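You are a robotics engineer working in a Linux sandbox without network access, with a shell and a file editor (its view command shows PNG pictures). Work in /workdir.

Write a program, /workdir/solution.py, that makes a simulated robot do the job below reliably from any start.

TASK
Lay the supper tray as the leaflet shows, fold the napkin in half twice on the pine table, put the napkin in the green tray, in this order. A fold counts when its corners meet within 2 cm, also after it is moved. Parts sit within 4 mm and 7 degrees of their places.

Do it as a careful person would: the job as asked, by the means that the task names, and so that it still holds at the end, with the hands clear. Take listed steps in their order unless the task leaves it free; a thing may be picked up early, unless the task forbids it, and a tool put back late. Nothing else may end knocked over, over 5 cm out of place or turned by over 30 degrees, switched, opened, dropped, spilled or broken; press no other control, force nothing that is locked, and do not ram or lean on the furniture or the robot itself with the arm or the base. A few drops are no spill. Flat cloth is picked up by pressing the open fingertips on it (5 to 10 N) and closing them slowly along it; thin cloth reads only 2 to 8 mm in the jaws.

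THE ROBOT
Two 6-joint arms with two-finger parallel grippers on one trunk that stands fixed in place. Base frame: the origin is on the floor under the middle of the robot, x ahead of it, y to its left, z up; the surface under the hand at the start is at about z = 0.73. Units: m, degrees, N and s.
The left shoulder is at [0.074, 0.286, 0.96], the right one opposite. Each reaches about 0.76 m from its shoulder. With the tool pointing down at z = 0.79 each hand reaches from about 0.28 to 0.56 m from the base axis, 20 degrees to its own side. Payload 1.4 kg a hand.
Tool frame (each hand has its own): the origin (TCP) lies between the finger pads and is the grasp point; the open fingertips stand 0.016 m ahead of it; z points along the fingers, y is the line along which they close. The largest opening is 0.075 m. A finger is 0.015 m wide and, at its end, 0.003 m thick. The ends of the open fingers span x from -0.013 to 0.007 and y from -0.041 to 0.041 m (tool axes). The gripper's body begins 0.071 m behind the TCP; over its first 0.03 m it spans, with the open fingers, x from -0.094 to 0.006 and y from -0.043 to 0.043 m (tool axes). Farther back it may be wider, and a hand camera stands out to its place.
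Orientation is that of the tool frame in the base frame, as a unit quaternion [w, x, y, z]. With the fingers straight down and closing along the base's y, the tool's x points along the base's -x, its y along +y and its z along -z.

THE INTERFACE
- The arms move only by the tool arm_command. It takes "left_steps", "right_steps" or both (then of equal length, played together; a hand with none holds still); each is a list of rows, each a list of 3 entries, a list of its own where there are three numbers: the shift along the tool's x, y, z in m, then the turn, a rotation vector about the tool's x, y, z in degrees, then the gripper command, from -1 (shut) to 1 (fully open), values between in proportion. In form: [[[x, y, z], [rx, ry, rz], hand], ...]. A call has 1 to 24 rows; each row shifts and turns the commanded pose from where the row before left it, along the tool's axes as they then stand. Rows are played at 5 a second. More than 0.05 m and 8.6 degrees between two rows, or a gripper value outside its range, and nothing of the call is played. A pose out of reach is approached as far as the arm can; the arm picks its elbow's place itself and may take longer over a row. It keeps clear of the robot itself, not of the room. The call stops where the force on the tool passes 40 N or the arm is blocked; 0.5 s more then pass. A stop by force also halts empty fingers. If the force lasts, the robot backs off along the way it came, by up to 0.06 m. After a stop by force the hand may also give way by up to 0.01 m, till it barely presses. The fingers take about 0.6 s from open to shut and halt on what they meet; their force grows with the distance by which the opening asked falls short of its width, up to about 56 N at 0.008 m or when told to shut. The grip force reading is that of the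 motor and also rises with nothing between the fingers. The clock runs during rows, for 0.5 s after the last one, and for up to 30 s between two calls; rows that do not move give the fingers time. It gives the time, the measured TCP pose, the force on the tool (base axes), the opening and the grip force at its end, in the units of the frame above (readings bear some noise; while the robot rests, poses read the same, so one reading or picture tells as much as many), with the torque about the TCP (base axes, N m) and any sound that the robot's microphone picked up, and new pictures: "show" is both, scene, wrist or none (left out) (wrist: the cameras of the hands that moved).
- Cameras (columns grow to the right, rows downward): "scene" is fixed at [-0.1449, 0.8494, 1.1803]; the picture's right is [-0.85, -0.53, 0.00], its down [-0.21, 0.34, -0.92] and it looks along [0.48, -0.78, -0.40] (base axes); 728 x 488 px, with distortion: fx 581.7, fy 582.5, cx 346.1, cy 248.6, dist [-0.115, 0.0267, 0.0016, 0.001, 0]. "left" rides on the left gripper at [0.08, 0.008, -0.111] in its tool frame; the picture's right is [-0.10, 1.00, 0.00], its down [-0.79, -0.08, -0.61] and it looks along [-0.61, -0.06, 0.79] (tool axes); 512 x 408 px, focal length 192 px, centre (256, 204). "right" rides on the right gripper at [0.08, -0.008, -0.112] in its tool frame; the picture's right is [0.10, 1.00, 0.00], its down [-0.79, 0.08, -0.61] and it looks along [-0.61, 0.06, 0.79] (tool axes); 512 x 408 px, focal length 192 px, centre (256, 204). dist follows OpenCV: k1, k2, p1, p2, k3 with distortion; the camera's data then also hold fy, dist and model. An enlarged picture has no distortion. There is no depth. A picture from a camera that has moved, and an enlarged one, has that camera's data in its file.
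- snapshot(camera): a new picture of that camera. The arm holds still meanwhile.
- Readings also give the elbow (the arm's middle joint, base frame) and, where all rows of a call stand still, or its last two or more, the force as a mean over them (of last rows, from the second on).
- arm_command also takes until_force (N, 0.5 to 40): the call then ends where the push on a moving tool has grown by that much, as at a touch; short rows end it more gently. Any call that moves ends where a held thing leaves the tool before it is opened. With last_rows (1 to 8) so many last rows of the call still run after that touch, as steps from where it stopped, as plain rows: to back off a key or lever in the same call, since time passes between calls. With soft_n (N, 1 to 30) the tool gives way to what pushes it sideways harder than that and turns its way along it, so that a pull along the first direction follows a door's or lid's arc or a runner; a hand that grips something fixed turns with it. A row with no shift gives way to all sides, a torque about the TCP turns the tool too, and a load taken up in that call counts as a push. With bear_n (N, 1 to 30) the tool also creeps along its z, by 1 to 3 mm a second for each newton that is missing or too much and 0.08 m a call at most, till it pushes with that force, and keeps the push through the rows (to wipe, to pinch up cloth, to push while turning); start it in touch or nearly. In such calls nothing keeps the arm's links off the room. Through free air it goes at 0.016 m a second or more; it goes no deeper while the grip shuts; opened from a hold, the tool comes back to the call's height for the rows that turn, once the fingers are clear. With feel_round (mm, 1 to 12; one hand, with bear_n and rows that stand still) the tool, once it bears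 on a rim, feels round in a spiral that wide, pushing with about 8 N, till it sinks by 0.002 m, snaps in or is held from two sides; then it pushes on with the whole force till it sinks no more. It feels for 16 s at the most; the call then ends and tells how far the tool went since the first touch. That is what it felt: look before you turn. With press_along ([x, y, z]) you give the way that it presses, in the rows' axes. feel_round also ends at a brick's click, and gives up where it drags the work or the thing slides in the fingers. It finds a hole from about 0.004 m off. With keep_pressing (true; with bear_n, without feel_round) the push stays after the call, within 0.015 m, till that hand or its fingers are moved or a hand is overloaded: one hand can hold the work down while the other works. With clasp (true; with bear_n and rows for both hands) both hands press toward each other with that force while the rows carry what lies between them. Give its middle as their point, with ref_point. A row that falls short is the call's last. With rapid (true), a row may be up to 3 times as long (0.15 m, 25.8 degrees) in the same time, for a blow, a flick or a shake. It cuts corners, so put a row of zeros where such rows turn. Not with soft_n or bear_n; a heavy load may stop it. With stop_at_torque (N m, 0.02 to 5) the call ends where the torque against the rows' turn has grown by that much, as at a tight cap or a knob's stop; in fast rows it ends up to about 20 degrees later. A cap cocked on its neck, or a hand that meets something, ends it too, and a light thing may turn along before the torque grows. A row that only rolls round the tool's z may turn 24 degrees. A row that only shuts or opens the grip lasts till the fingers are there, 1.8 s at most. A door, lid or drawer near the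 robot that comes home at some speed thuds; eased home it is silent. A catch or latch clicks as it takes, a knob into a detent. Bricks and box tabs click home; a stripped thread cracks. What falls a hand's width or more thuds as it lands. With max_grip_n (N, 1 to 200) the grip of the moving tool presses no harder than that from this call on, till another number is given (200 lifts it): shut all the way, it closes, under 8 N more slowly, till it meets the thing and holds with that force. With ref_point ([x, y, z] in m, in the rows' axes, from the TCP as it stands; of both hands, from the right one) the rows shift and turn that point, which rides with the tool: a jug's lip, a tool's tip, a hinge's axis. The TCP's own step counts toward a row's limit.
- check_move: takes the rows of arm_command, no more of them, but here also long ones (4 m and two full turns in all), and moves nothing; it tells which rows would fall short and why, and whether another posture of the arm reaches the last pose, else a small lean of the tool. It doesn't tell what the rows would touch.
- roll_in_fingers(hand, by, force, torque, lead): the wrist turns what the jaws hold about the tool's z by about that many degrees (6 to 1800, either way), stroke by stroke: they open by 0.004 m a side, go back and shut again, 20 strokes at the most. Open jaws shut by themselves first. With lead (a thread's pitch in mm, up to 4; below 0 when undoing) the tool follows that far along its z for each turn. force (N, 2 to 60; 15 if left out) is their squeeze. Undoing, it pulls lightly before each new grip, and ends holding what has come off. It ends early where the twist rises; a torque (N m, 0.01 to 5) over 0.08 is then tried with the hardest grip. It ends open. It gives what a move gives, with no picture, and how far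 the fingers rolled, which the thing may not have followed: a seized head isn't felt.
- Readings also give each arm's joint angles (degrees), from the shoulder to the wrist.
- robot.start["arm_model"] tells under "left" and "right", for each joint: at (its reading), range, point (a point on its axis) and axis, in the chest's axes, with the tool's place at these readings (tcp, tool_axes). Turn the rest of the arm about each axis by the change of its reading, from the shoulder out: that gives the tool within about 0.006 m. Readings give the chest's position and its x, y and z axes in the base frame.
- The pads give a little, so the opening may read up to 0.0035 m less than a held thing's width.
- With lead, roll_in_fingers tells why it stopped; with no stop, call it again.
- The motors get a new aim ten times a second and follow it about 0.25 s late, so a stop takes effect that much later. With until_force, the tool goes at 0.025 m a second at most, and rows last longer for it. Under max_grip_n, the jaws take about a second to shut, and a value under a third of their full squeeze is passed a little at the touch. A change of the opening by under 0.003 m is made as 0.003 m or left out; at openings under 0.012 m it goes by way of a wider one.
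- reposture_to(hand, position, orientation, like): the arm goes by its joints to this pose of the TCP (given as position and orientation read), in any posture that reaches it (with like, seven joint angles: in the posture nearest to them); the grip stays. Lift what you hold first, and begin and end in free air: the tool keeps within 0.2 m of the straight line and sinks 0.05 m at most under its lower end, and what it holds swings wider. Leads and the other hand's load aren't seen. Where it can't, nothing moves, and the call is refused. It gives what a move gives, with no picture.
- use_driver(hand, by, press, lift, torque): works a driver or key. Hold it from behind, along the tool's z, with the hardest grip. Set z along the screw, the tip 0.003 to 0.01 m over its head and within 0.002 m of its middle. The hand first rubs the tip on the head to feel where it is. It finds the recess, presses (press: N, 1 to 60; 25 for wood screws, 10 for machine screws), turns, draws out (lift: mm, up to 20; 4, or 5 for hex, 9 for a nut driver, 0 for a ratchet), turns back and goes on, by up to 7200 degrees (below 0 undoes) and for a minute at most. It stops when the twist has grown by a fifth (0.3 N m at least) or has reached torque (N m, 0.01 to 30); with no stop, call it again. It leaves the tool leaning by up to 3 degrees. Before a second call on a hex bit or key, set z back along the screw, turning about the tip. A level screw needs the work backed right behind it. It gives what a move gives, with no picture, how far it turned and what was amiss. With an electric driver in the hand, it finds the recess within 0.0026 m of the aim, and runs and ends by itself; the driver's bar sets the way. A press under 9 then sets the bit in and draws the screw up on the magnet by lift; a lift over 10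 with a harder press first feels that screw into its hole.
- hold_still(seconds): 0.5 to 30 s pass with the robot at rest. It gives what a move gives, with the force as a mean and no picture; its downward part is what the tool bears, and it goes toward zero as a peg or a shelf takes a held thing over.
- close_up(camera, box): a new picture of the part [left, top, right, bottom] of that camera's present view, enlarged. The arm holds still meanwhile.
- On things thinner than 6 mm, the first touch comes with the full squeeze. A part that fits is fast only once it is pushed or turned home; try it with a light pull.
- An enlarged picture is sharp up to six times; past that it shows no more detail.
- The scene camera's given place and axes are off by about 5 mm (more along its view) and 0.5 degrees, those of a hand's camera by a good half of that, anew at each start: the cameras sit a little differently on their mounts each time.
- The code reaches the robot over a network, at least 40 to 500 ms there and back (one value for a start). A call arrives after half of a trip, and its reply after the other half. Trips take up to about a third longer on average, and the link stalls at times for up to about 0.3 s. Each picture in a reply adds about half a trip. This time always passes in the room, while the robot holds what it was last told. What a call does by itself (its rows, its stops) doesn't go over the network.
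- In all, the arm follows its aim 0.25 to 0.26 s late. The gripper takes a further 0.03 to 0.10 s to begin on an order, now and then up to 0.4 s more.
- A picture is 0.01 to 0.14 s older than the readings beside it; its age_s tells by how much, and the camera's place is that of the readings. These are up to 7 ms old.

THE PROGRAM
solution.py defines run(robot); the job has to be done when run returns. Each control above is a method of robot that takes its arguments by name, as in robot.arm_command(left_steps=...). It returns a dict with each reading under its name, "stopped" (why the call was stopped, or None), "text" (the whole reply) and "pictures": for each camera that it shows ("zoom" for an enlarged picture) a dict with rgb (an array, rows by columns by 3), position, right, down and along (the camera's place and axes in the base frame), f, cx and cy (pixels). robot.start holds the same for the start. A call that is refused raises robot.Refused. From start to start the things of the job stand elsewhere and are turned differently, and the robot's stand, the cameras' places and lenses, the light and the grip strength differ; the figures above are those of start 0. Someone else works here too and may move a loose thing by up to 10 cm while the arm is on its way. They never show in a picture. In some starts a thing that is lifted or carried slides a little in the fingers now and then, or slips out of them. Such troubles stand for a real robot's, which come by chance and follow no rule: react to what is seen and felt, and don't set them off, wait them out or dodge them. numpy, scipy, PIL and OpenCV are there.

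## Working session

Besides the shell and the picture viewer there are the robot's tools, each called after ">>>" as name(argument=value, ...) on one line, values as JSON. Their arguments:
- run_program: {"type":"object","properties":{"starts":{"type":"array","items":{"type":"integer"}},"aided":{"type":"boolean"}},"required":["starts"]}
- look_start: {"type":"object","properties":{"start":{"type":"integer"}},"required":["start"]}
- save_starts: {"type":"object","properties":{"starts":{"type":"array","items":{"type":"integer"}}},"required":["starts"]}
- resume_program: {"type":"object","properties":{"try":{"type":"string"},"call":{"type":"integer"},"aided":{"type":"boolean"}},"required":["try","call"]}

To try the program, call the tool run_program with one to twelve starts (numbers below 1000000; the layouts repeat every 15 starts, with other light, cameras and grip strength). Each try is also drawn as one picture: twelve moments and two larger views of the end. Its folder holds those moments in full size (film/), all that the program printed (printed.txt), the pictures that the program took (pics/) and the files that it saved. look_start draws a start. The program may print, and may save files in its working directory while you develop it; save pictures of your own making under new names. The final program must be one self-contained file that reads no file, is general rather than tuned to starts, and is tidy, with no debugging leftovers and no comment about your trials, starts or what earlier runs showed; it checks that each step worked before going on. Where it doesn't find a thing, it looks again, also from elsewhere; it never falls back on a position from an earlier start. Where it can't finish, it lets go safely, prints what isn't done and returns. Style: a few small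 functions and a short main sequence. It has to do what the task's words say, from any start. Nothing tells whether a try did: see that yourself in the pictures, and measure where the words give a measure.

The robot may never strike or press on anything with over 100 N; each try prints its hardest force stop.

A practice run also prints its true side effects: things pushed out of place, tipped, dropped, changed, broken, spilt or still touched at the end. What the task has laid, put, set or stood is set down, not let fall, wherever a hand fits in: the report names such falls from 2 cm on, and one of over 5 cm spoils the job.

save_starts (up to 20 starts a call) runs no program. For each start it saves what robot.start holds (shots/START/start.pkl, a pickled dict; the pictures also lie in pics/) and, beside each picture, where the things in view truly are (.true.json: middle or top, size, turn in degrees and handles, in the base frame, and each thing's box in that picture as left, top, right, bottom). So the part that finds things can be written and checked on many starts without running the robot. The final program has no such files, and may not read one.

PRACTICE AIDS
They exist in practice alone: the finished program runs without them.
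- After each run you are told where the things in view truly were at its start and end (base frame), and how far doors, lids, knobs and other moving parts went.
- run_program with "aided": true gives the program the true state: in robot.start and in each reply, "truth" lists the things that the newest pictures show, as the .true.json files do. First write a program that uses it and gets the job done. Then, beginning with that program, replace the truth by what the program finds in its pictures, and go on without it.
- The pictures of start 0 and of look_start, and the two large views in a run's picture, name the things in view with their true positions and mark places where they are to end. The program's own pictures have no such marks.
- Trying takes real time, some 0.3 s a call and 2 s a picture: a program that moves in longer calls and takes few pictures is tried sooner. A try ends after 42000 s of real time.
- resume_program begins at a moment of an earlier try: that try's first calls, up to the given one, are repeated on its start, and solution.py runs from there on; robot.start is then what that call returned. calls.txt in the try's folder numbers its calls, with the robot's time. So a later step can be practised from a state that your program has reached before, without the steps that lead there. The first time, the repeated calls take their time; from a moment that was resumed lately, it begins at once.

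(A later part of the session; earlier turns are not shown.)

```bash
cd /workdir; ls; ls dev | head -200; wc -l src/*
```

```text
dev
pics
runs
shots
solution.py
src
start0
body.pkl
build.py
cal1.py
cal2.py
cal3.py
cal4.py
cal5.py
cl.py
cl2.py
cl3.py
col.py
cs.py
cs.sh
dev1.py
e1.py
e10.py
e10b.py
e11.py
e11b.py
e12.py
e12b.py
e13.py
e14.py
e14b.py
e15.py
e15b.py
e16.py
e17.py
e18.py
e19.py
e2.py
e20.py
e21.py
e22.py
e23.py
e24.py
e25.py
e26.py
e27.py
e28.py
e29.py
e3.py
e30.py
e31.py
e32.py
e33.py
e34.py
e35.py
e36.py
e37.py
e38.py
e4.py
e5.py
e6.py
e7.py
e8.py
e9.py
ed.py
head.py
k1.py
k2.py
k3.py
keys.py
last.sh
lay.py
lib0.py
m1.jpg
m2.jpg
mont.py
moved.py
nap.py
near.py
o.txt
off.py
ov.pkl
p1.py
p10.py
p11.py
p12.py
p2.py
p20.py
p21.py
p22.py
p3.py
p4.py
p5.py
p6.py
p7.py
p8.py
p9.py
r1.txt
r2.txt
r92.npy
reg.py
seq.py
seq2.py
show.py
show2.py
src_032
src_034
src_035
src_036
src_038
src_042
src_058
sum.sh
t.py
t10.py
t100.py
t101.py
t102.py
t103.py
t104.py
t105.py
t106.py
t107.py
t108.py
t109.py
t11.py
t2.py
t20.py
t21.py
t22.py
t23.py
t24.py
t25.py
t26.py
t27.py
t28.py
t29.py
t3.py
t30.py
t31.py
t32.py
t33.py
t34.py
t35.py
t36.py
t37.py
t38.py
t39.py
t4.py
t40.py
t41.py
t42.py
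t43.py
t44.py
t45.py
t46.py
t47.py
t48.py
t49.py
t5.py
t50.py
t6.py
t60.py
t61.py
t62.py
t63.py
t64.py
t65.py
t66.py
t67.py
t68.py
t69.py
t7.py
t70.py
t71.py
t72.py
t73.py
t74.py
t75.py
t76.py
t77.py
t78.py
t79.py
t8.py
t80.py
t81.py
t82.py
t83.py
t84.py
t85.py
t86.py
t87.py
t88.py
t9.py
t90.py
t91.py
t92.py
t93.py
t94.py
t95.py
t96.py
t97.py
t98.py
t99.py
tips.py
top.py
  190 src/a_base.py
  143 src/b_models.py
  299 src/c_seeing.py
   98 src/d_moving.py
  107 src/e_survey.py
  189 src/f_finding.py
  166 src/g_laying.py
  112 src/h_touch.py
  162 src/i_napkin.py
  322 src/j_folding.py
   66 src/k_main.py
 1854 total
```

```bash
cd /workdir; cat src/h_touch.py src/i_napkin.py
```

```text
# ---------------------------------------------------------------- touching the cloth

STIFFNESS = np.array([80, 80, 80, 11, 10, 10])    # of the joints, in N m for each radian


def tip(arm):
    return apply(arm.tool(), (0, 0, TIP))


def bearing(arm, target, force, torque=0.0):
    """The command under which the fingertips, held up at this pose, press straight down with that force."""
    joints = arm.joints_for(target)[0]
    jacobian = arm.chain.forward(joints + arm.estimate.get(arm.hand)[:6])[1]
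    torques = jacobian.T @ np.r_[-force * UP, torque + np.cross(TIP * target[:3, 2], -force * UP)]
    return arm.chain.forward(joints + torques / STIFFNESS)[0]


def stroke(plans, **options):
    """Lead each arm through its rows of (pose, opening, downward force)."""
    for arm, plan in plans.items():
        for target, _, _ in plan:
            arm.check_reach(target)
    for arm, plan in plans.items():
        arm.load = max(arm.load, *(force for _, _, force in plan))
    reply = play({arm: [(bearing(arm, target, force), opening) for target, opening, force in plan]
                  for arm, plan in plans.items()}, **options)
    if reply["stopped"]:
        raise Failed(f"a stroke was stopped: {reply['stopped']}")
    for arm, plan in plans.items():
        arm.load = plan[-1][2]
    return reply


def feel_height(arm, height):
    """Take in that the fingertips rest this high above the table."""
    def residuals(mean):
        return (apply(arm.tool(mean=mean), (0, 0, TIP))[2:] - TABLE - height) / 0.0006
    arm.estimate.update(residuals, [arm.hand, arm.slack], 12)


def ease_of(arm, target, opening):
    """1 where the joints and the hand's body have room to spare at this pose, 0 or less where they have none."""
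    hand = hand_points(opening)
    body = apply(target, hand[hand[:, 2] < -0.03])
    gap = min(clearance(arm.estimate, body), box_gaps(arm.estimate, body, BOXES).min(), body[:, 2].min() - TABLE)
    return min(arm.room(target) / 22, gap / 0.01, 1)


def easiest(arm, choices, opening):
    """Of these choices of fingertip points and tool axes, the first that is reached about as easily as any."""
    merits = []
    for points, axes in choices:
        merits.append(min(ease_of(arm, tips_at(point, axes), opening) for point in points))
        if merits[-1] == 1:
            break
    TRACE("reaching", arm.hand, i := int(np.argmax(np.array(merits) >= 0.75 * max(merits))), round(merits[i], 2))  # DEV
    if max(merits) < 0.1:
        raise Failed("the napkin is out of reach")
    return next(choice for choice, merit in zip(choices, merits) if merit >= 0.75 * max(merits))


def reaching(arm, points, choices, opening):
    """Which of these tool axes suit all the points."""
    return easiest(arm, [(points, axes) for axes in choices], opening)[1]


def hover(targets, opening):
    """Bring the hands above these poses; what each sees from there."""
    roomy = all(arm.room(shifted(target, 0.07 * UP)) > 0 for arm, target in targets.items())
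    reply = move({arm: [shifted(target, height * UP) for height in [0.07] * roomy + [HOVER]]
                  for arm, target in targets.items()}, opening=opening, show="wrist")
    return {arm: look(arm, reply) for arm in targets}


def press(targets, force):
    """Set the fingertips down at these poses and let them bear on the table."""
    above = {arm: shifted(target, 0.022 * UP) for arm, target in targets.items()}
    for _ in range(3):
        move({arm: [above[arm]] for arm in targets}, step=0.02, max_grip_n=200)
        TRACE("NOTE above", *[np.round(difference(above[arm], arm.tool())[:3] * 1e3) for arm in targets])  # DEV
        if max(np.linalg.norm(difference(arm.tool(), above[arm])[:3]) for arm in targets) < 0.009:
            break
    else:
        raise Failed("a hand does not follow its commands")
    stages = list(zip((0.012, 0.005, 0, 0, 0, 0), np.array([0, 0, 0, 1, 2, 3]) * force / 3))
    stroke({arm: [(shifted(target, height * UP), arm.asked, load) for height, load in stages]
            for arm, target in targets.items()})
    TRACE("drift", "press", targets)  # DEV


def ease_off(targets, *heights):
    """Take the load off the fingertips, which press at these poses, and raise them."""
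    TRACE("drift", "ease", targets)  # DEV
    stroke({arm: [(target, arm.asked, arm.load / 2)]
            + [(shifted(target, height * UP), arm.asked, 0) for height in (0, *heights)]
            for arm, target in targets.items()})


def shut(arms, height, **options):
    """Shut the jaws on the gathered cloth, with the fingertips clear of the table so that they draw no more in."""
    if max(abs(tip(arm)[2] - TABLE - height) for arm in arms) > 0.0015:
        steer({arm: shifted(arm.tool(), (TABLE + height - tip(arm)[2]) * UP) for arm in arms})
    reply = grip(arms, 0.0, 3, **options)
    TRACE("HELD", [round(a.opening * 1e3, 1) for a in arms], [float(round((tip(a)[2] - TABLE) * 1e3, 1)) for a in arms])  # DEV
    return reply


def check_held(arms):
    if min(arm.opening for arm in arms) < 0.0004:
        raise Failed("the napkin is not in the fingers")


# ---------------------------------------------------------------- spreading the napkin

# The napkin's corners in its own frame: far left, near left, near right, far right.
SQUARE = np.pad(rectangle(1, 1), ((0, 0), (0, 1)))


def cloth_points(masks, frame):
    """The points that the napkin covers, in a frame that lies on it or near it."""
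    blue = ndimage.binary_opening(masks["cloth"])
    patches = ndimage.label(ndimage.binary_dilation(blue, iterations=5))[0]
    nearness = np.exp(-np.sum((GRID[blue] - frame[:2, 3]) ** 2, axis=1) / 0.25 ** 2) * (masks["blue"][blue] + 0.25)
    if nearness.sum() < 100:
        raise Failed("the napkin is not in sight")
    weights = np.bincount(patches[blue], nearness)
    blue &= (weights > 0.3 * weights.max())[patches]
    striped = ndimage.binary_dilation(blue, np.ones((1, 9))) & (masks["cloth"] | masks["white"])
    return (GRID[striped] - frame[:2, 3]) @ frame[:2, :2]


def expect_napkin(arms, near):
    arms[0].estimate.reset("napkin", near, [0.1] * 3)


def find_napkin(arms):
    """The napkin's corners, and which of them lie clear of other things."""
    estimate, masks, corners = arms[0].estimate, overview(arms), []
    near = flat_pose(*estimate.get("napkin")[:2])
    near = near @ flat_pose(0, 0, 0, (cv2.minAreaRect(np.float32(cloth_points(masks, near)))[2] + 45) % 90 - 45)
    points = np.pad(cloth_points(masks, near), ((0, 0), (0, 1)))
    for way in SQUARE:
        around = points[np.linalg.norm(points - points[np.argmax(points @ way)], axis=1) < 0.025]
        corners.append(way * ((way * around).max(axis=0) + 0.0015))    # blur rounds the corner off
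    corners = apply(near, corners)
    clear = box_gaps(estimate, corners + 0.01 * UP, ["green tray", "stand"]) > 0.003
    TRACE("corners", corners, clear)  # DEV
    return corners, clear


def frame_of(corners, model, weights=(1, 1, 1, 1)):
    """The level frame in which the model's corners come nearest to these."""
    middles = [np.average(points, axis=0, weights=weights) for points in (corners, model)]
    seen, own = ((points - middle) @ (1, 1j, 0) for points, middle in zip((corners, model), middles))
    return flat_pose(*middles[0], np.angle(np.sum(weights * seen * own.conj()), deg=True)) @ pose(-middles[1])


def free_place(estimate, half, gaps, wish, strain):
    """The frame near the wish where a rectangle keeps these gaps with least strain; how much it beats the wish."""
    def cost(middles, yaw):
        total = 0.002 * np.sum((middles - wish[:2, 3]) ** 2, axis=1) + strain(middles, yaw)
        for name in gaps.keys() & estimate.slots.keys():
            other = estimate.where(name)
            axes = np.c_[flat_pose(0, 0, 0, yaw)[:2, :2], other[:2, :2]]
            apart = np.abs((middles - other[:2, 3]) @ axes) - np.abs(axes.T @ axes) @ np.r_[half, BOXES[name].half]
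            total += np.maximum(gaps[name] - apart.max(axis=1), 0) ** 2 + 9 * np.minimum(apart.max(axis=1), 0) ** 2
        return np.sqrt(total.min()), *middles[total.argmin()], yaw

    nearby = GRID[np.abs(GRID - wish[:2, 3]).max(axis=2) < 0.15]
    least, x, y, yaw = min(cost(nearby, yaw) for yaw in range(-20, 26))
    return flat_pose(x, y, TABLE, yaw), cost(wish[None, :2, 3], yaw_of(wish[:3, 0]))[0] - least


def pull(ways):
    """Press each hand's fingertips on the cloth and draw it along one of that hand's ways, from begin to end."""
    starts, shifts, force = {}, {}, 5
    for arm, own in ways.items():
        choices = [([begin, end, begin + HOVER * UP, end + HOVER * UP],
                    pointing(yaw_of(end - arm.chain.points[0]) + arm.side * aside, tilt))
                   for begin, end in own for aside in (0, 30) for tilt in (15, 5, 25, 35, 45)]
        (begin, end, *_), axes = easiest(arm, choices, 0.014)
        # The soft joints trail by some millimetres.
        starts[arm], shifts[arm] = tips_at(begin + CLOTH * UP, axes), end - begin + 0.007 * unit(end - begin)
    shares = np.linspace(0, 1, 3 + int(max(map(np.linalg.norm, shifts.values())) / 0.008))[1:]
    hover(starts, 0.014)
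    press(starts, force)
    # Going ahead before going aside clears the tray's corner.
    stroke({arm: [(shifted(starts[arm], shift * share ** np.array([0.8, 1.5, 1])), arm.asked, force)
                  for share in shares] for arm, shift in shifts.items()})
    ease_off({arm: shifted(starts[arm], shift) for arm, shift in shifts.items()}, 0.008, 0.025, HOVER)


def stretch(arms, corners, place, pair):
    """Draw a left and a right corner of the napkin to where they belong when it lies flat in this place."""
    ways = {}
    for arm, i in zip(arms, pair):
        shift = apply(place, SQUARE[i] * NAPKIN / 2) - corners[i]
        spots = [corners[i] - place[:3, :3] @ (SQUARE[i] * (inset, 0.028, 0)) for inset in (0.028, 0.05, 0.075, 0.11)]
        ways[arm] = [(spot, spot + share * shift) for share in (1, 0.6) for spot in spots]
    pull(ways)


def slide(arms, frame, place):
    """Draw the flat napkin from one place to the other."""
    ahead = (place - frame)[0, 3] > -0.005
    pull({arm: [(apply(frame, (x, y, 0)), apply(place, (x, y, 0)))
                for x in ((0.06, 0.09, 0.03, 0) if ahead else (-0.04, 0)) for y in sides]
          for arm, sides in zip(arms, ((0.09, 0.06), (-0.13,)))})


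def free_corner(arm, corner):
    """Free a corner that is caught in the green tray's wall: pinch it short, and lever the fingers against the rim."""
    foot, wide, hardest = pose(corner, arm.estimate.where("green tray")[:3, :3]), 0.052, 0.0

    def beside_wall(gap, opening, lean=-3):    # this lean puts the load on the finger that gathers
        return foot @ finger_at(np.array([0.014, -gap, CLOTH]), leaned(pointing(0, 10), -LEFT, lean), LEFT, opening)

    hover({arm: beside_wall(0.015, wide)}, wide)
    press({arm: beside_wall(0.015, wide)}, 7)
    stroke({arm: [(beside_wall(0.011, width), width, 7 if width > 0.01 else 2)
                  for width in [*np.linspace(wide, 0.016, 8)[1:], 0.008, 0, 0]]})
    TRACE("NOTE corner", arm.opening)  # DEV
    TRACE("tips", arm)  # DEV
    for torque in (0.5, 0.7, 0.7, 0.7, 0.8, 1, 1.3, 1.6, 1.8, 2, 2, 2):
        lean, gap = -np.degrees(np.arcsin(arm.tool()[:3, 2] @ foot[:3, 1])), (corner - tip(arm)) @ foot[:3, 1]
        if lean > 42 or not holding(arm):
            break
        levering = bearing(arm, beside_wall(gap, 0, lean + 3), 10, -torque * foot[:3, 0])
        reply = play({arm: [(levering, 0.0)] * 2}, rapid=True)
        felt = reply[arm.hand + "_wrist_torque"] @ foot[:3, 0]
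        hardest = max(hardest, felt)
        TRACE("NOTE lever", torque, round(lean, 1), arm.opening, round(gap * 1e3), round(felt, 2))  # DEV
        if reply["stopped"] or felt < hardest - 0.35:
            break
    arm.load = 0.0
    move({arm: [shifted(arm.tool(), (0, -0.006, 0.008))]})
    grip([arm], 0.016)
    move({arm: [shifted(beside_wall(0.05, 0), HOVER * UP)]})
    TRACE("tips", arm)  # DEV
    TRACE("caught")  # DEV


def spread_napkin(arms, rucked=False):
    """Draw the napkin flat and clear of the other things; its frame."""
    def strain(middles, yaw):
        return (0.0009 * yaw) ** 2 + 0.4 * np.maximum(middles[:, 0] - 0.552, 0) ** 2

    estimate, model, corners = arms[0].estimate, SQUARE * NAPKIN / 2, np.zeros((4, 3))
    gaps = {"green tray": 0.018, "tray": 0.002, "stand": 0.006, "leaflet": 0.012}
    margin = 0.003
    for pulls in range(10):
        before, (corners, clear) = corners, find_napkin(arms)
        frame = frame_of(corners, model, clear + 0.05)
        place, gain = free_place(estimate, model[0, :2], gaps, frame, strain)
        touching = box_gaps(estimate, corners, ["green tray"]) < margin
        caught = touching & (np.linalg.norm(corners - before, axis=1) < 0.006)
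        slack, *pair = max((clear[i] * clear[j] * (np.linalg.norm(model[i] - model[j])
                                                   - np.linalg.norm(corners[i] - corners[j])), i, j)
                           for i, j in itertools.product((0, 1), (2, 3)))
        TRACE("NOTE spread", np.round(difference(frame, place)[[0, 1, 5]] * [1e3, 1e3, 57.3]), "gain", round(gain * 1e3), "slack", round(slack * 1e3), pair, "caught" * int(caught.any()))  # DEV
        if caught.any():
            free_corner(arms[0], corners[caught][0])
            corners, margin = np.zeros((4, 3)), 0.009    # only the next pull tells whether it is free
        elif slack > 0.013 + 0.002 * pulls or (rucked and not pulls):
            stretch(arms, corners, place, pair)
        elif gain > 0.01 + 0.001 * pulls or touching.any():
            slide(arms, frame, place)
        else:
            return frame
        if margin > 0.003:    # a caught corner drags the tray along
            estimate.put("green tray", estimate.where("green tray"), ON_TABLE)
    raise Failed("the napkin does not come to lie flat and free")
```

```bash
cd /workdir; cat src/j_folding.py src/k_main.py
```

```text
# ---------------------------------------------------------------- folding the napkin

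def extent(values):
    if len(values) < 10:
        raise Failed("the napkin's edge is not in sight")
    return np.quantile(values, (0.002, 0.998))


def ends_of(view, frame, height=0.0):
    """Where the napkin begins and ends along this frame's y axis."""
    x, y = cloth_points(from_above(view, TABLE + height), frame).T
    TRACE("NOTE ends", np.round(extent(y[np.abs(x) < 0.02]) * 1e3))  # DEV
    return extent(y[np.abs(x) < 0.02])


def side_of(view, frame):
    """Of the napkin's side at this frame's origin: where it begins and ends along x, and where it lies along y."""
    x, y = cloth_points(from_above(view), frame).T
    outward = y * view.arm.side
    near, far = extent(x[(outward < -0.02) & (outward > -0.06)])
    TRACE("side", view.arm.hand, round(near * 1e3), round(far * 1e3))  # DEV
    return near, far, view.arm.side * extent(outward[np.abs(x) < 0.03])[1]


def from_side(arm, frame, spot, opening):
    """The tool's pose at this spot when it faces the napkin's side as squarely as the arm's reach allows."""
    for yaw in (90, 83, 76):
        with contextlib.suppress(Failed):
            choices = [frame[:3, :3] @ pointing(-arm.side * yaw, tilt) for tilt in range(5, 41, 5)]
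            return tips_at(spot, reaching(arm, [spot, spot + HOVER * UP], choices, opening))
    raise Failed("the napkin is out of reach")


def pinch_fold_line(arms, frame):
    """Pinch up a ridge across the napkin's middle, one hand at each side; the hands' axes."""
    wide, narrow, force, inset, ridge = 0.049, 0.018, 9, 0.016, 0.021
    sides = {arm: frame @ pose((0, arm.side * NAPKIN / 2, 0)) for arm in arms}
    targets = {arm: from_side(arm, frame, apply(sides[arm], (0, -arm.side * inset, CLOTH)), wide) for arm in arms}
    rucked = {}
    for arm, view in hover(targets, wide).items():
        near, far, edge = side_of(view, sides[arm])
        if abs(edge) > 0.025 or abs(near + far) > 0.06:
            spread_napkin(arms, True)
            raise Failed("the napkin's side is not where it was seen")
        spot = apply(sides[arm], ((near + far) / 2, edge - arm.side * inset, CLOTH))
        targets[arm] = from_side(arm, frame, spot, wide)
        if not -0.012 < far - near - NAPKIN < 0.016:
            rucked[arm] = targets[arm]
    if rucked:
        smooth(rucked)
        spread_napkin(arms, True)
        raise Failed("the napkin does not lie flat under the hands")
    press(targets, force)
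    for arm in arms:
        feel_height(arm, CLOTH)
    rub(targets, narrow)
    TRACE("napkin", "gathered")  # DEV
    ease_off(targets, 0.005, 0.011)
    reply = shut(arms, 0.009, show="wrist")
    TRACE("napkin", "pinched")  # DEV
    beyond = [side_of(look(arm, reply), pose(tip(arm) + arm.side * inset * frame[:3, 1], frame[:3, :3]))[1]
              for arm in arms]
    if np.ptp([*beyond, NAPKIN / 2 - ridge]) > 0.0095 or not all(0.0004 < arm.opening < 0.004 for arm in arms):
        smooth(targets)
        raise Failed("the fingers do not hold the napkin's middle line")
    return {arm: frame[:3, :3].T @ targets[arm][:3, :3] for arm in arms}


def rub(targets, opening):
    """Slowly close or open the fingers while they press at these poses."""
    stroke({arm: [(target, width, arm.load) for width in np.linspace(arm.asked, opening, 7)[1:]]
            for arm, target in targets.items()})


def smooth(targets):
    """Draw a ridge flat by opening the fingers while they press on either side of it."""
    grip(list(targets), 0.032)
    press(targets, 9)
    rub(targets, WIDE)
    TRACE("napkin", "smoothed")  # DEV
    ease_off(targets, 0.01, 0.03, HOVER)


def place_for_strip(arm):
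    """Where the napkin is to lie after its first fold: beyond the tray, its left end in easy reach of this arm."""
    def strain(middles, yaw):
        wrist = middles + (apply(flat_pose(0, 0, 0, yaw), (-0.085, 0.14, 0)) - arm.chain.points[0])[:2]
        too_far = np.maximum(np.linalg.norm(wrist, axis=1) - 0.455, 0)
        return (0.0004 * yaw) ** 2 + 0.015 * (middles[:, 1] - wish[1, 3]) ** 2 + 0.013 * too_far ** 2

    gaps = {"green tray": 0.05, "tray": 0.022, "stand": 0.025, "leaflet": 0.005}
    wish = flat_pose(arm.estimate.get("tray")[0] + 0.22, -0.125)
    return free_place(arm.estimate, (0.1, NAPKIN / 2), gaps, wish, strain)[0]


def fold_across(arms):
    """The first fold: lift the napkin by its middle line and lay it down with both halves trailing."""
    estimate, frame, place = arms[0].estimate, spread_napkin(arms), place_for_strip(arms[1])
    TRACE("NOTE strip", np.round(place[:2, 3] - [estimate.get("tray")[0], 0], 3), round(yaw_of(place[:3, 0])))  # DEV
    axes = pinch_fold_line(arms, frame)
    half = np.linalg.norm(tip(arms[0]) - tip(arms[1])) / 2 + 0.001
    hem = apply(place, np.linspace((0.1, -half, 0.005), (0.1, half, 0.005), 9))
    run = np.clip(min(box_gaps(estimate, hem + 0.05 * UP, ["leaflet"]).min() - 0.045,
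                      0.66 - np.linalg.norm((hem[0] - arms[1].chain.points[0])[:2])), 0, 0.04)
    TRACE("NOTE strip", "run", round(run * 1e3))  # DEV

    def station(arm, base, x, height, lean):
        point = apply(base, (x, arm.side * half, height))
        leans = sorted(range(0, 61, 5), key=lambda other: abs(other - lean))
        return tips_at(point, reaching(arm, [point], [base[:3, :3] @ leaned(axes[arm], AHEAD, a) for a in leans], 0))

    move({arm: [shifted(arm.tool(), 0.04 * UP), station(arm, frame, 0, 0.175, 10),
                station(arm, place, 0.1 + run, 0.17, 40)] for arm in arms}, step=0.02)
    check_held(arms)
    # On this arc the cloth stays taut, so its hems trail and can't buckle under.
    way = [(0.095 + run, 0.15, 40), (0.0, 0.128, 40), (-0.052, 0.085, 35), (-0.078, 0.035, 25), (-0.09, 0.012, 25)]
    move({arm: [station(arm, place, *stop) for stop in way] for arm in arms}, step=0.02)
    check_held(arms)
    move({arm: [shifted(arm.tool(), (-0.002, 0, 0.004))] for arm in arms}, opening=0.016)
    move({arm: [shifted(arm.tool(), by) for by in ((-0.006, 0, 0.025), (0, 0, 0.075))] for arm in arms}, step=0.015)
    expect_napkin(arms, place[:3, 3])


def scoop_end(arm, end):
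    """Gather both layers at this frame's origin: one finger holds them down, the other sweeps in from the table."""
    wide, narrow, force, depth = 0.052, 0.022, 6, 0.044
    axes = reaching(arm, [apply(end, (0, -0.02, height)) for height in (0, HOVER)],
                    [end[:3, :3] @ pointing(0, tilt) for tilt in range(20, 36, 2)], wide)

    def sweep(opening):
        rolled = leaned(axes, -end[:3, 1], np.degrees(step / opening))
        return finger_at(apply(end, (0, -depth, 2 * CLOTH)), rolled, -end[:3, 1], opening)

    # A thin hold means that the cloth slid away under the inner finger, so that finger is then set lower.
    for step, thinnest in ((0.002, 0.00205), (0.001, 0.0018), (0.0014, 0.0014)):
        end = end @ pose(ends_of(hover({arm: sweep(wide)}, wide)[arm], end)[1] * LEFT)
        press({arm: sweep(wide)}, force)
        feel_height(arm, CLOTH)
        TRACE("tips", arm)  # DEV
        stroke({arm: [(sweep(opening), opening, force) for opening in np.linspace(wide, narrow, 8)[1:]]})
        ease_off({arm: advanced(arm.tool(), 0.3 * difference(arm.tool(), sweep(narrow)))}, 0.004, 0.008)
        TRACE("tips", arm)  # DEV
        shut([arm], 0.007)
        TRACE("tips", arm)  # DEV
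        TRACE("picture0", arm)  # DEV
        TRACE("napkin", "scooped")  # DEV
        if thinnest < arm.opening < 0.004:
            return axes
        grip([arm], narrow, 2)
        move({arm: [shifted(arm.tool(), HOVER * UP)]}, step=0.012)
    raise Failed("the fingers do not hold the two layers neatly")


def find_folded(arms, shares, within):
    """The frame of the napkin, which should be folded to these shares of its depth and width."""
    corners, model = find_napkin(arms)[0], SQUARE * (*shares, 0) * NAPKIN / 2
    frame = frame_of(corners, model)
    if np.linalg.norm(corners - apply(frame, model), axis=1).max() > within:
        raise Failed("the napkin's corners do not meet")
    return frame


def crease(arm, edge, spots, yaw, opening):
    """Press the fold at this frame's origin flat, with the fingertips at these spots."""
    def target(x, y):
        point = apply(edge, (x, y, 3 * CLOTH))
        choices = [edge[:3, :3] @ pointing(yaw, tilt) for tilt in (10, 15, 20, 25, 30, 35, 5)]
        return {arm: tips_at(point, reaching(arm, [point, point + HOVER * UP], choices, opening))}

    edge = edge @ pose(ends_of(hover(target(0, -0.02), opening)[arm], edge, 0.008)[1] * LEFT)
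    for spot in spots:
        move({arm: [shifted(target(*spot)[arm], 0.04 * UP)]})
        press(target(*spot), 8)
        ease_off(target(*spot), 0.01, 0.025, 0.04)


def stripe_gaps(view, end):
    """Where along this frame's x axis the stripe next to the napkin's open end is covered or bent."""
    x, y = ((GRID[from_above(view, TABLE + 4 * CLOTH)["white"]] - end[:2, 3]) @ end[:2, :2]).T
    bins, lines = np.linspace(-0.06, 0.06, 16), []
    for skew in np.arange(-0.25, 0.26, 0.05):
        cells = np.histogram2d(x, y - skew * x, (bins, np.linspace(0.018, 0.066, 13)))[0]
        lines += list((cells[:, 1:] + cells[:, :-1]).T > 0)
    return bins[1:][~max(lines, key=np.sum)] - 0.004


def lay_wings(arm, end):
    """Where a corner of the top layer stays turned back, hook a finger under it and tip it over; the end's frame."""
    arc = np.array([(0.03, 0.105, 0.06), (0.03, 0.105, 0.011), (0.04, 0.062, 0.01), (0.045, 0.055, 0.022),
                    (0.047, 0.04, 0.029), (0.05, 0.02, 0.022), (0.05, 0.005, 0.012), (0.05, -0.02, 0.011),
                    (0.05, -0.02, 0.06)])
    choices = [leaned(pointing(0, tilt), -LEFT, lean) for lean in (20, 10, 0) for tilt in (20, 15, 25, 30, 10, 35, 5)]
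    side = 0
    for _ in range(4):
        above = apply(end, (0, 0.04, 0.04))
        axes = reaching(arm, [above + HOVER * UP], [end[:3, :3] @ pointing(0, tilt) for tilt in (20, 25, 30)], 0.016)
        view = look(arm, move({arm: [tips_at(above + HOVER * UP, axes)]}, opening=0.016, show="wrist"))
        end = end @ pose(ends_of(view, end)[0] * LEFT)
        gaps = stripe_gaps(view, end)
        TRACE("NOTE gaps", np.round(gaps * 1e3))  # DEV
        TRACE("napkin", "wings")  # DEV
        if not len(gaps):
            break
        side = -side if side and np.ptp(gaps) > 0.06 else np.copysign(1, gaps.mean())
        points = apply(end, arc * (side, 1, 1))
        axes = reaching(arm, points, [end[:3, :3] @ choice for choice in choices], 0)
        way = [tips_at(point, axes) for point in points]
        move({arm: way[:1]}, opening=0.0)
        move({arm: way[1:2]}, step=0.012)
        steer({arm: way[1]})
        move({arm: way[2:]}, step=0.008)
    return end


def fold_along(arms):
    """The second fold: roll the strip's left end over to its right end, low above the cloth, and stroke it out."""
    left, right = arms
    strip = find_folded(arms, (0.48, 1), 0.02)
    TRACE("napkin", "FOLD1")  # DEV
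    move({left: [lookout(0.3, 0.2, 1.02, -10, 15)]})
    # Left round, the first fold is a stiff tube that would wind up instead of bending over.
    crease(right, strip @ flat_pose(-0.24 * NAPKIN, 0.08, 0, 90), [(x, -0.012) for x in (-0.05, -0.03, 0.03, 0.05)], -90, 0.04)
    TRACE("napkin", "pressed")  # DEV
    axes = scoop_end(right, strip @ pose((-0.005, NAPKIN / 2, 0)))
    end = strip @ pose((0.002, -NAPKIN / 2, 0))
    last = reaching(right, [apply(end, (0, y, 0.01)) for y in (-0.02, 0.04)],
                    [end[:3, :3] @ pointing(0, tilt) for tilt in (20, 25, 30, 15)], 0.016)

    def station(y, height):
        point, share = apply(end, (0, y, height)), np.interp(y, (0.12, 0.25), (1, 0))
        return tips_at(point, reaching(right, [point], [turn(share * turn_of(last @ axes.T)) @ axes], 0))

    way = [(0.279, 0.034), (0.244, 0.052), (0.14, 0.052), (0.08, 0.045)]
    for stops in (way, way[-1:], way[-1:]):
        reply = move({right: [station(*stop) for stop in stops]}, step=0.012, show="wrist")
        check_held([right])
        slid = ends_of(look(right, reply), end)[0]
        end = end @ pose(slid * LEFT)
        if slid > -0.012:
            break
    move({right: [station(0.0455, 0.045), station(0.0335, 0.018)]}, step=0.012)
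    TRACE("napkin", "down")  # DEV
    move({right: [station(0.0315, 0.013)]}, step=0.006, opening=0.016)
    move({right: [station(-0.0225, 0.011), station(-0.0225, 0.06)]}, step=0.012)
    expect_napkin(arms, apply(lay_wings(right, end), (0, NAPKIN / 4, 0)))
    TRACE("scene", apply(end, (0, 0.08, 0)), 0.14)  # DEV


def take_by_fold(arm, edge):
    """Slide one finger under the fold at this frame's origin and shut the other on it; the hand's tilt."""
    wide, lift, outward = 0.04, 0.027, edge[:3, 1]
    axes = reaching(arm, [apply(edge, (0, y, z)) for y, z in ((-0.03, 0.02), (0, 0.02), (0, 0.02 + HOVER))],
                    [edge[:3, :3] @ leaned(pointing(0, tilt), -LEFT, lean)
                     for lean in (58, 52, 45) for tilt in np.arange(5, 41, 2.5)], wide)

    def below(y, height=0.002, opening=wide, flatter=0):
        return finger_at(apply(edge, (0, y, height)), leaned(axes, -outward, flatter), outward, opening)

    more = next((more for more in (8, 4) if ease_of(arm, below(-0.008, lift, 0, more), 0) > 0.7), 0)
    TRACE("NOTE more", more)  # DEV
    for depth in (0.019, 0.029, 0.036):    # a fold that has no overhang gets one when its foot is pushed in
        fold = ends_of(hover({arm: below(0.012)}, wide)[arm], edge, 0.008)[1]
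        if abs(fold) > 0.03:
            raise Failed("the fold is not where it was seen")
        press({arm: below(fold + 0.01)}, 2.5)
        felt = (arm.tool() - below(0))[2, 3]
        stroke({arm: [(below(fold + y, felt + 0.002), wide, 0.3) for y in np.linspace(0.01, -depth - 0.003, 6)]})
        TRACE("drift", "under", {arm: below(fold - depth, felt + 0.002)})  # DEV
        TRACE("tips", arm)  # DEV
        # The better the jaws are in line with the cloth, the less they roll its outer layer round the fold.
        rows = [(0.008, wide, more / 2)] + [(lift - 0.3 * width, width, more) for width in np.linspace(wide, 0, 7)]
        stroke({arm: [(below(fold - depth, felt + height, width, flatter), width, 0) for height, width, flatter in rows]})
        TRACE("tips", arm)  # DEV
        TRACE("HELD", round(arm.opening * 1e3, 1))  # DEV
        TRACE("napkin", "held")  # DEV
        if holding(arm):
            return np.degrees(np.arcsin(edge[:3, 0] @ axes[:, 2]))
    raise Failed("the fingers do not get hold of the fold")


def draw_into_tray(arm, tilt):
    """Draw the napkin over the green tray's rim, its open end trailing, and lay it down inside."""
    green = arm.estimate.where("green tray")

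    def station(y, height, lean):
        for ahead, back, raised in itertools.product((0, 0.01, 0.025), range(0, 41, 8), (0, 12, 24)):
            axes = green[:3, :3] @ leaned(pointing(0, tilt - back), -LEFT, lean - raised)
            target = tips_at(apply(green, (ahead, y, height)), axes)
            if ease_of(arm, target, 0.016) > 0.6 and allowed(arm, [shifted(target, -0.005 * AHEAD)], arm.asked):
                TRACE("station", ahead, back, raised)  # DEV
                return target
        raise Failed("the green tray is out of reach")

    move({arm: [shifted(arm.tool(), (0, 0.02, 0.03))]}, step=0.012)
    for stop in [(-0.17, 0.075, 42), (-0.07, 0.065, 42), (0, 0.055, 42), (0.066, 0.04, 30), (0.07, 0.025, 25)]:
        move({arm: [station(*stop)]}, step=0.016)
        check_held([arm])
    TRACE("scene", tip(arm) - (0, 0.06, 0.02), 0.17)  # DEV
    TRACE("napkin", "carried")  # DEV
    grip([arm], 0.016, 2)
    for stop in [(0.1, 0.07, 25), (0.08, 0.13, 12)]:
        move({arm: [station(*stop)]}, step=0.02)


def put_away(arms):
    """Crease the napkin's last fold, take it there and put it in the green tray."""
    left, right = arms
    edge = find_folded(arms, (0.48, 0.51), 0.027) @ pose(NAPKIN / 4 * LEFT)
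    TRACE("napkin", "FOLD2")  # DEV
    crease(right, edge, [(x, -0.02) for x in (0.04, -0.04, 0)], 0, 0.014)    # so that it can't roll when it is gripped
    TRACE("napkin", "creased")  # DEV
    move({right: [shifted(right.tool(), (-0.035, 0, 0.065)), lookout(0.33, -0.33, 0.95, 20, 5)]})
    TRACE("scene", edge[:3, 3], 0.12)  # DEV
    draw_into_tray(left, take_by_fold(left, edge))
    inside = np.abs(cloth_points(overview(arms), left.estimate.where("green tray"))).max(axis=1) < GREEN_HALF + 0.01
    TRACE("NOTE inside", round(inside.mean(), 3), len(inside))  # DEV
    TRACE("scene", left.estimate.get("green tray")[:3], 0.14)  # DEV
    TRACE("napkin", "TRAY")  # DEV
    if inside.mean() < 0.95:
        raise Failed("the napkin is not inside the green tray")


# ---------------------------------------------------------------- the job

def leave_cloth(arms):
    """Open the fingers and raise the hands that are near the table."""
    rows = {}
    for arm in arms:
        if tip(arm)[2] < CLEAR:
            arm.load, eased = 0.0, advanced(arm.aim, difference(arm.aim, arm.reading) / 2)
            rows[arm] = [(eased, arm.asked)] + [(shifted(arm.reading, height * UP), max(arm.asked, 0.02))
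                                                for height in (0.003, 0.006, 0.02, 0.04, 0.06)]
    if rows:
        play(rows)


def attempt(step, arms):
    """Do a step with the napkin, and try again if it fails."""
    for tries_left in reversed(range(6)):
        try:
            return step(arms)
        except Failed as trouble:
            leave_cloth(arms)
            if not tries_left:
                raise
            print(f"Trying again: {trouble}")


def lay_tray(arms):
    left, right = arms
    move({left: [lookout(0.33, 0.4, 0.93, 0)]})
    search(right, list(VESSELS))
    for name in VESSELS:
        lay(right, name, seen=True)
    travel(right, shifted(right.tool(), HOVER * UP), WIDE)
    expect_napkin(arms, sum(left.estimate.get(name)[:3] for name in TRAYS) / 2 + 0.12 * AHEAD)
    attempt(spread_napkin, arms)    # it may cover a chopstick
    move({left: [shifted(left.tool(), 0.05 * LEFT), lookout(0.33, 0.4, 0.93, 0)]})
    for name in STICKS:
        lay(right, name)
    for tries in range(6):
        square_sticks(right)
        wrong = misplaced(right, min(0.0034 + 0.0002 * tries, 0.004))
        TRACE("final", right)  # DEV
        if not wrong:
            return
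        for name in wrong:
            if tries % 3 == 2 or not in_place(right.estimate, name, 0.0034, across=0.5):
                lay(right, name, seen=True)
    raise Failed(f"the {wrong[0]} is not in its place")


def run(robot):
    estimate = Estimate()
    arms = [Arm(robot, hand, estimate) for hand in HANDS]
    TRACE("arms", arms)  # DEV
    undone = ["laying the tray", "the first fold", "the second fold", "putting the napkin in the green tray"]
    try:
        survey(arms)
        lay_tray(arms)
        for step in (fold_across, fold_along, put_away):
            undone.pop(0)
            attempt(step, arms)
    except (Failed, robot.Refused) as trouble:
        print(f"Not done: {', '.join(undone)} ({trouble})")
        for arm in arms:
            with contextlib.suppress(robot.Refused):
                let_go(arm)
```

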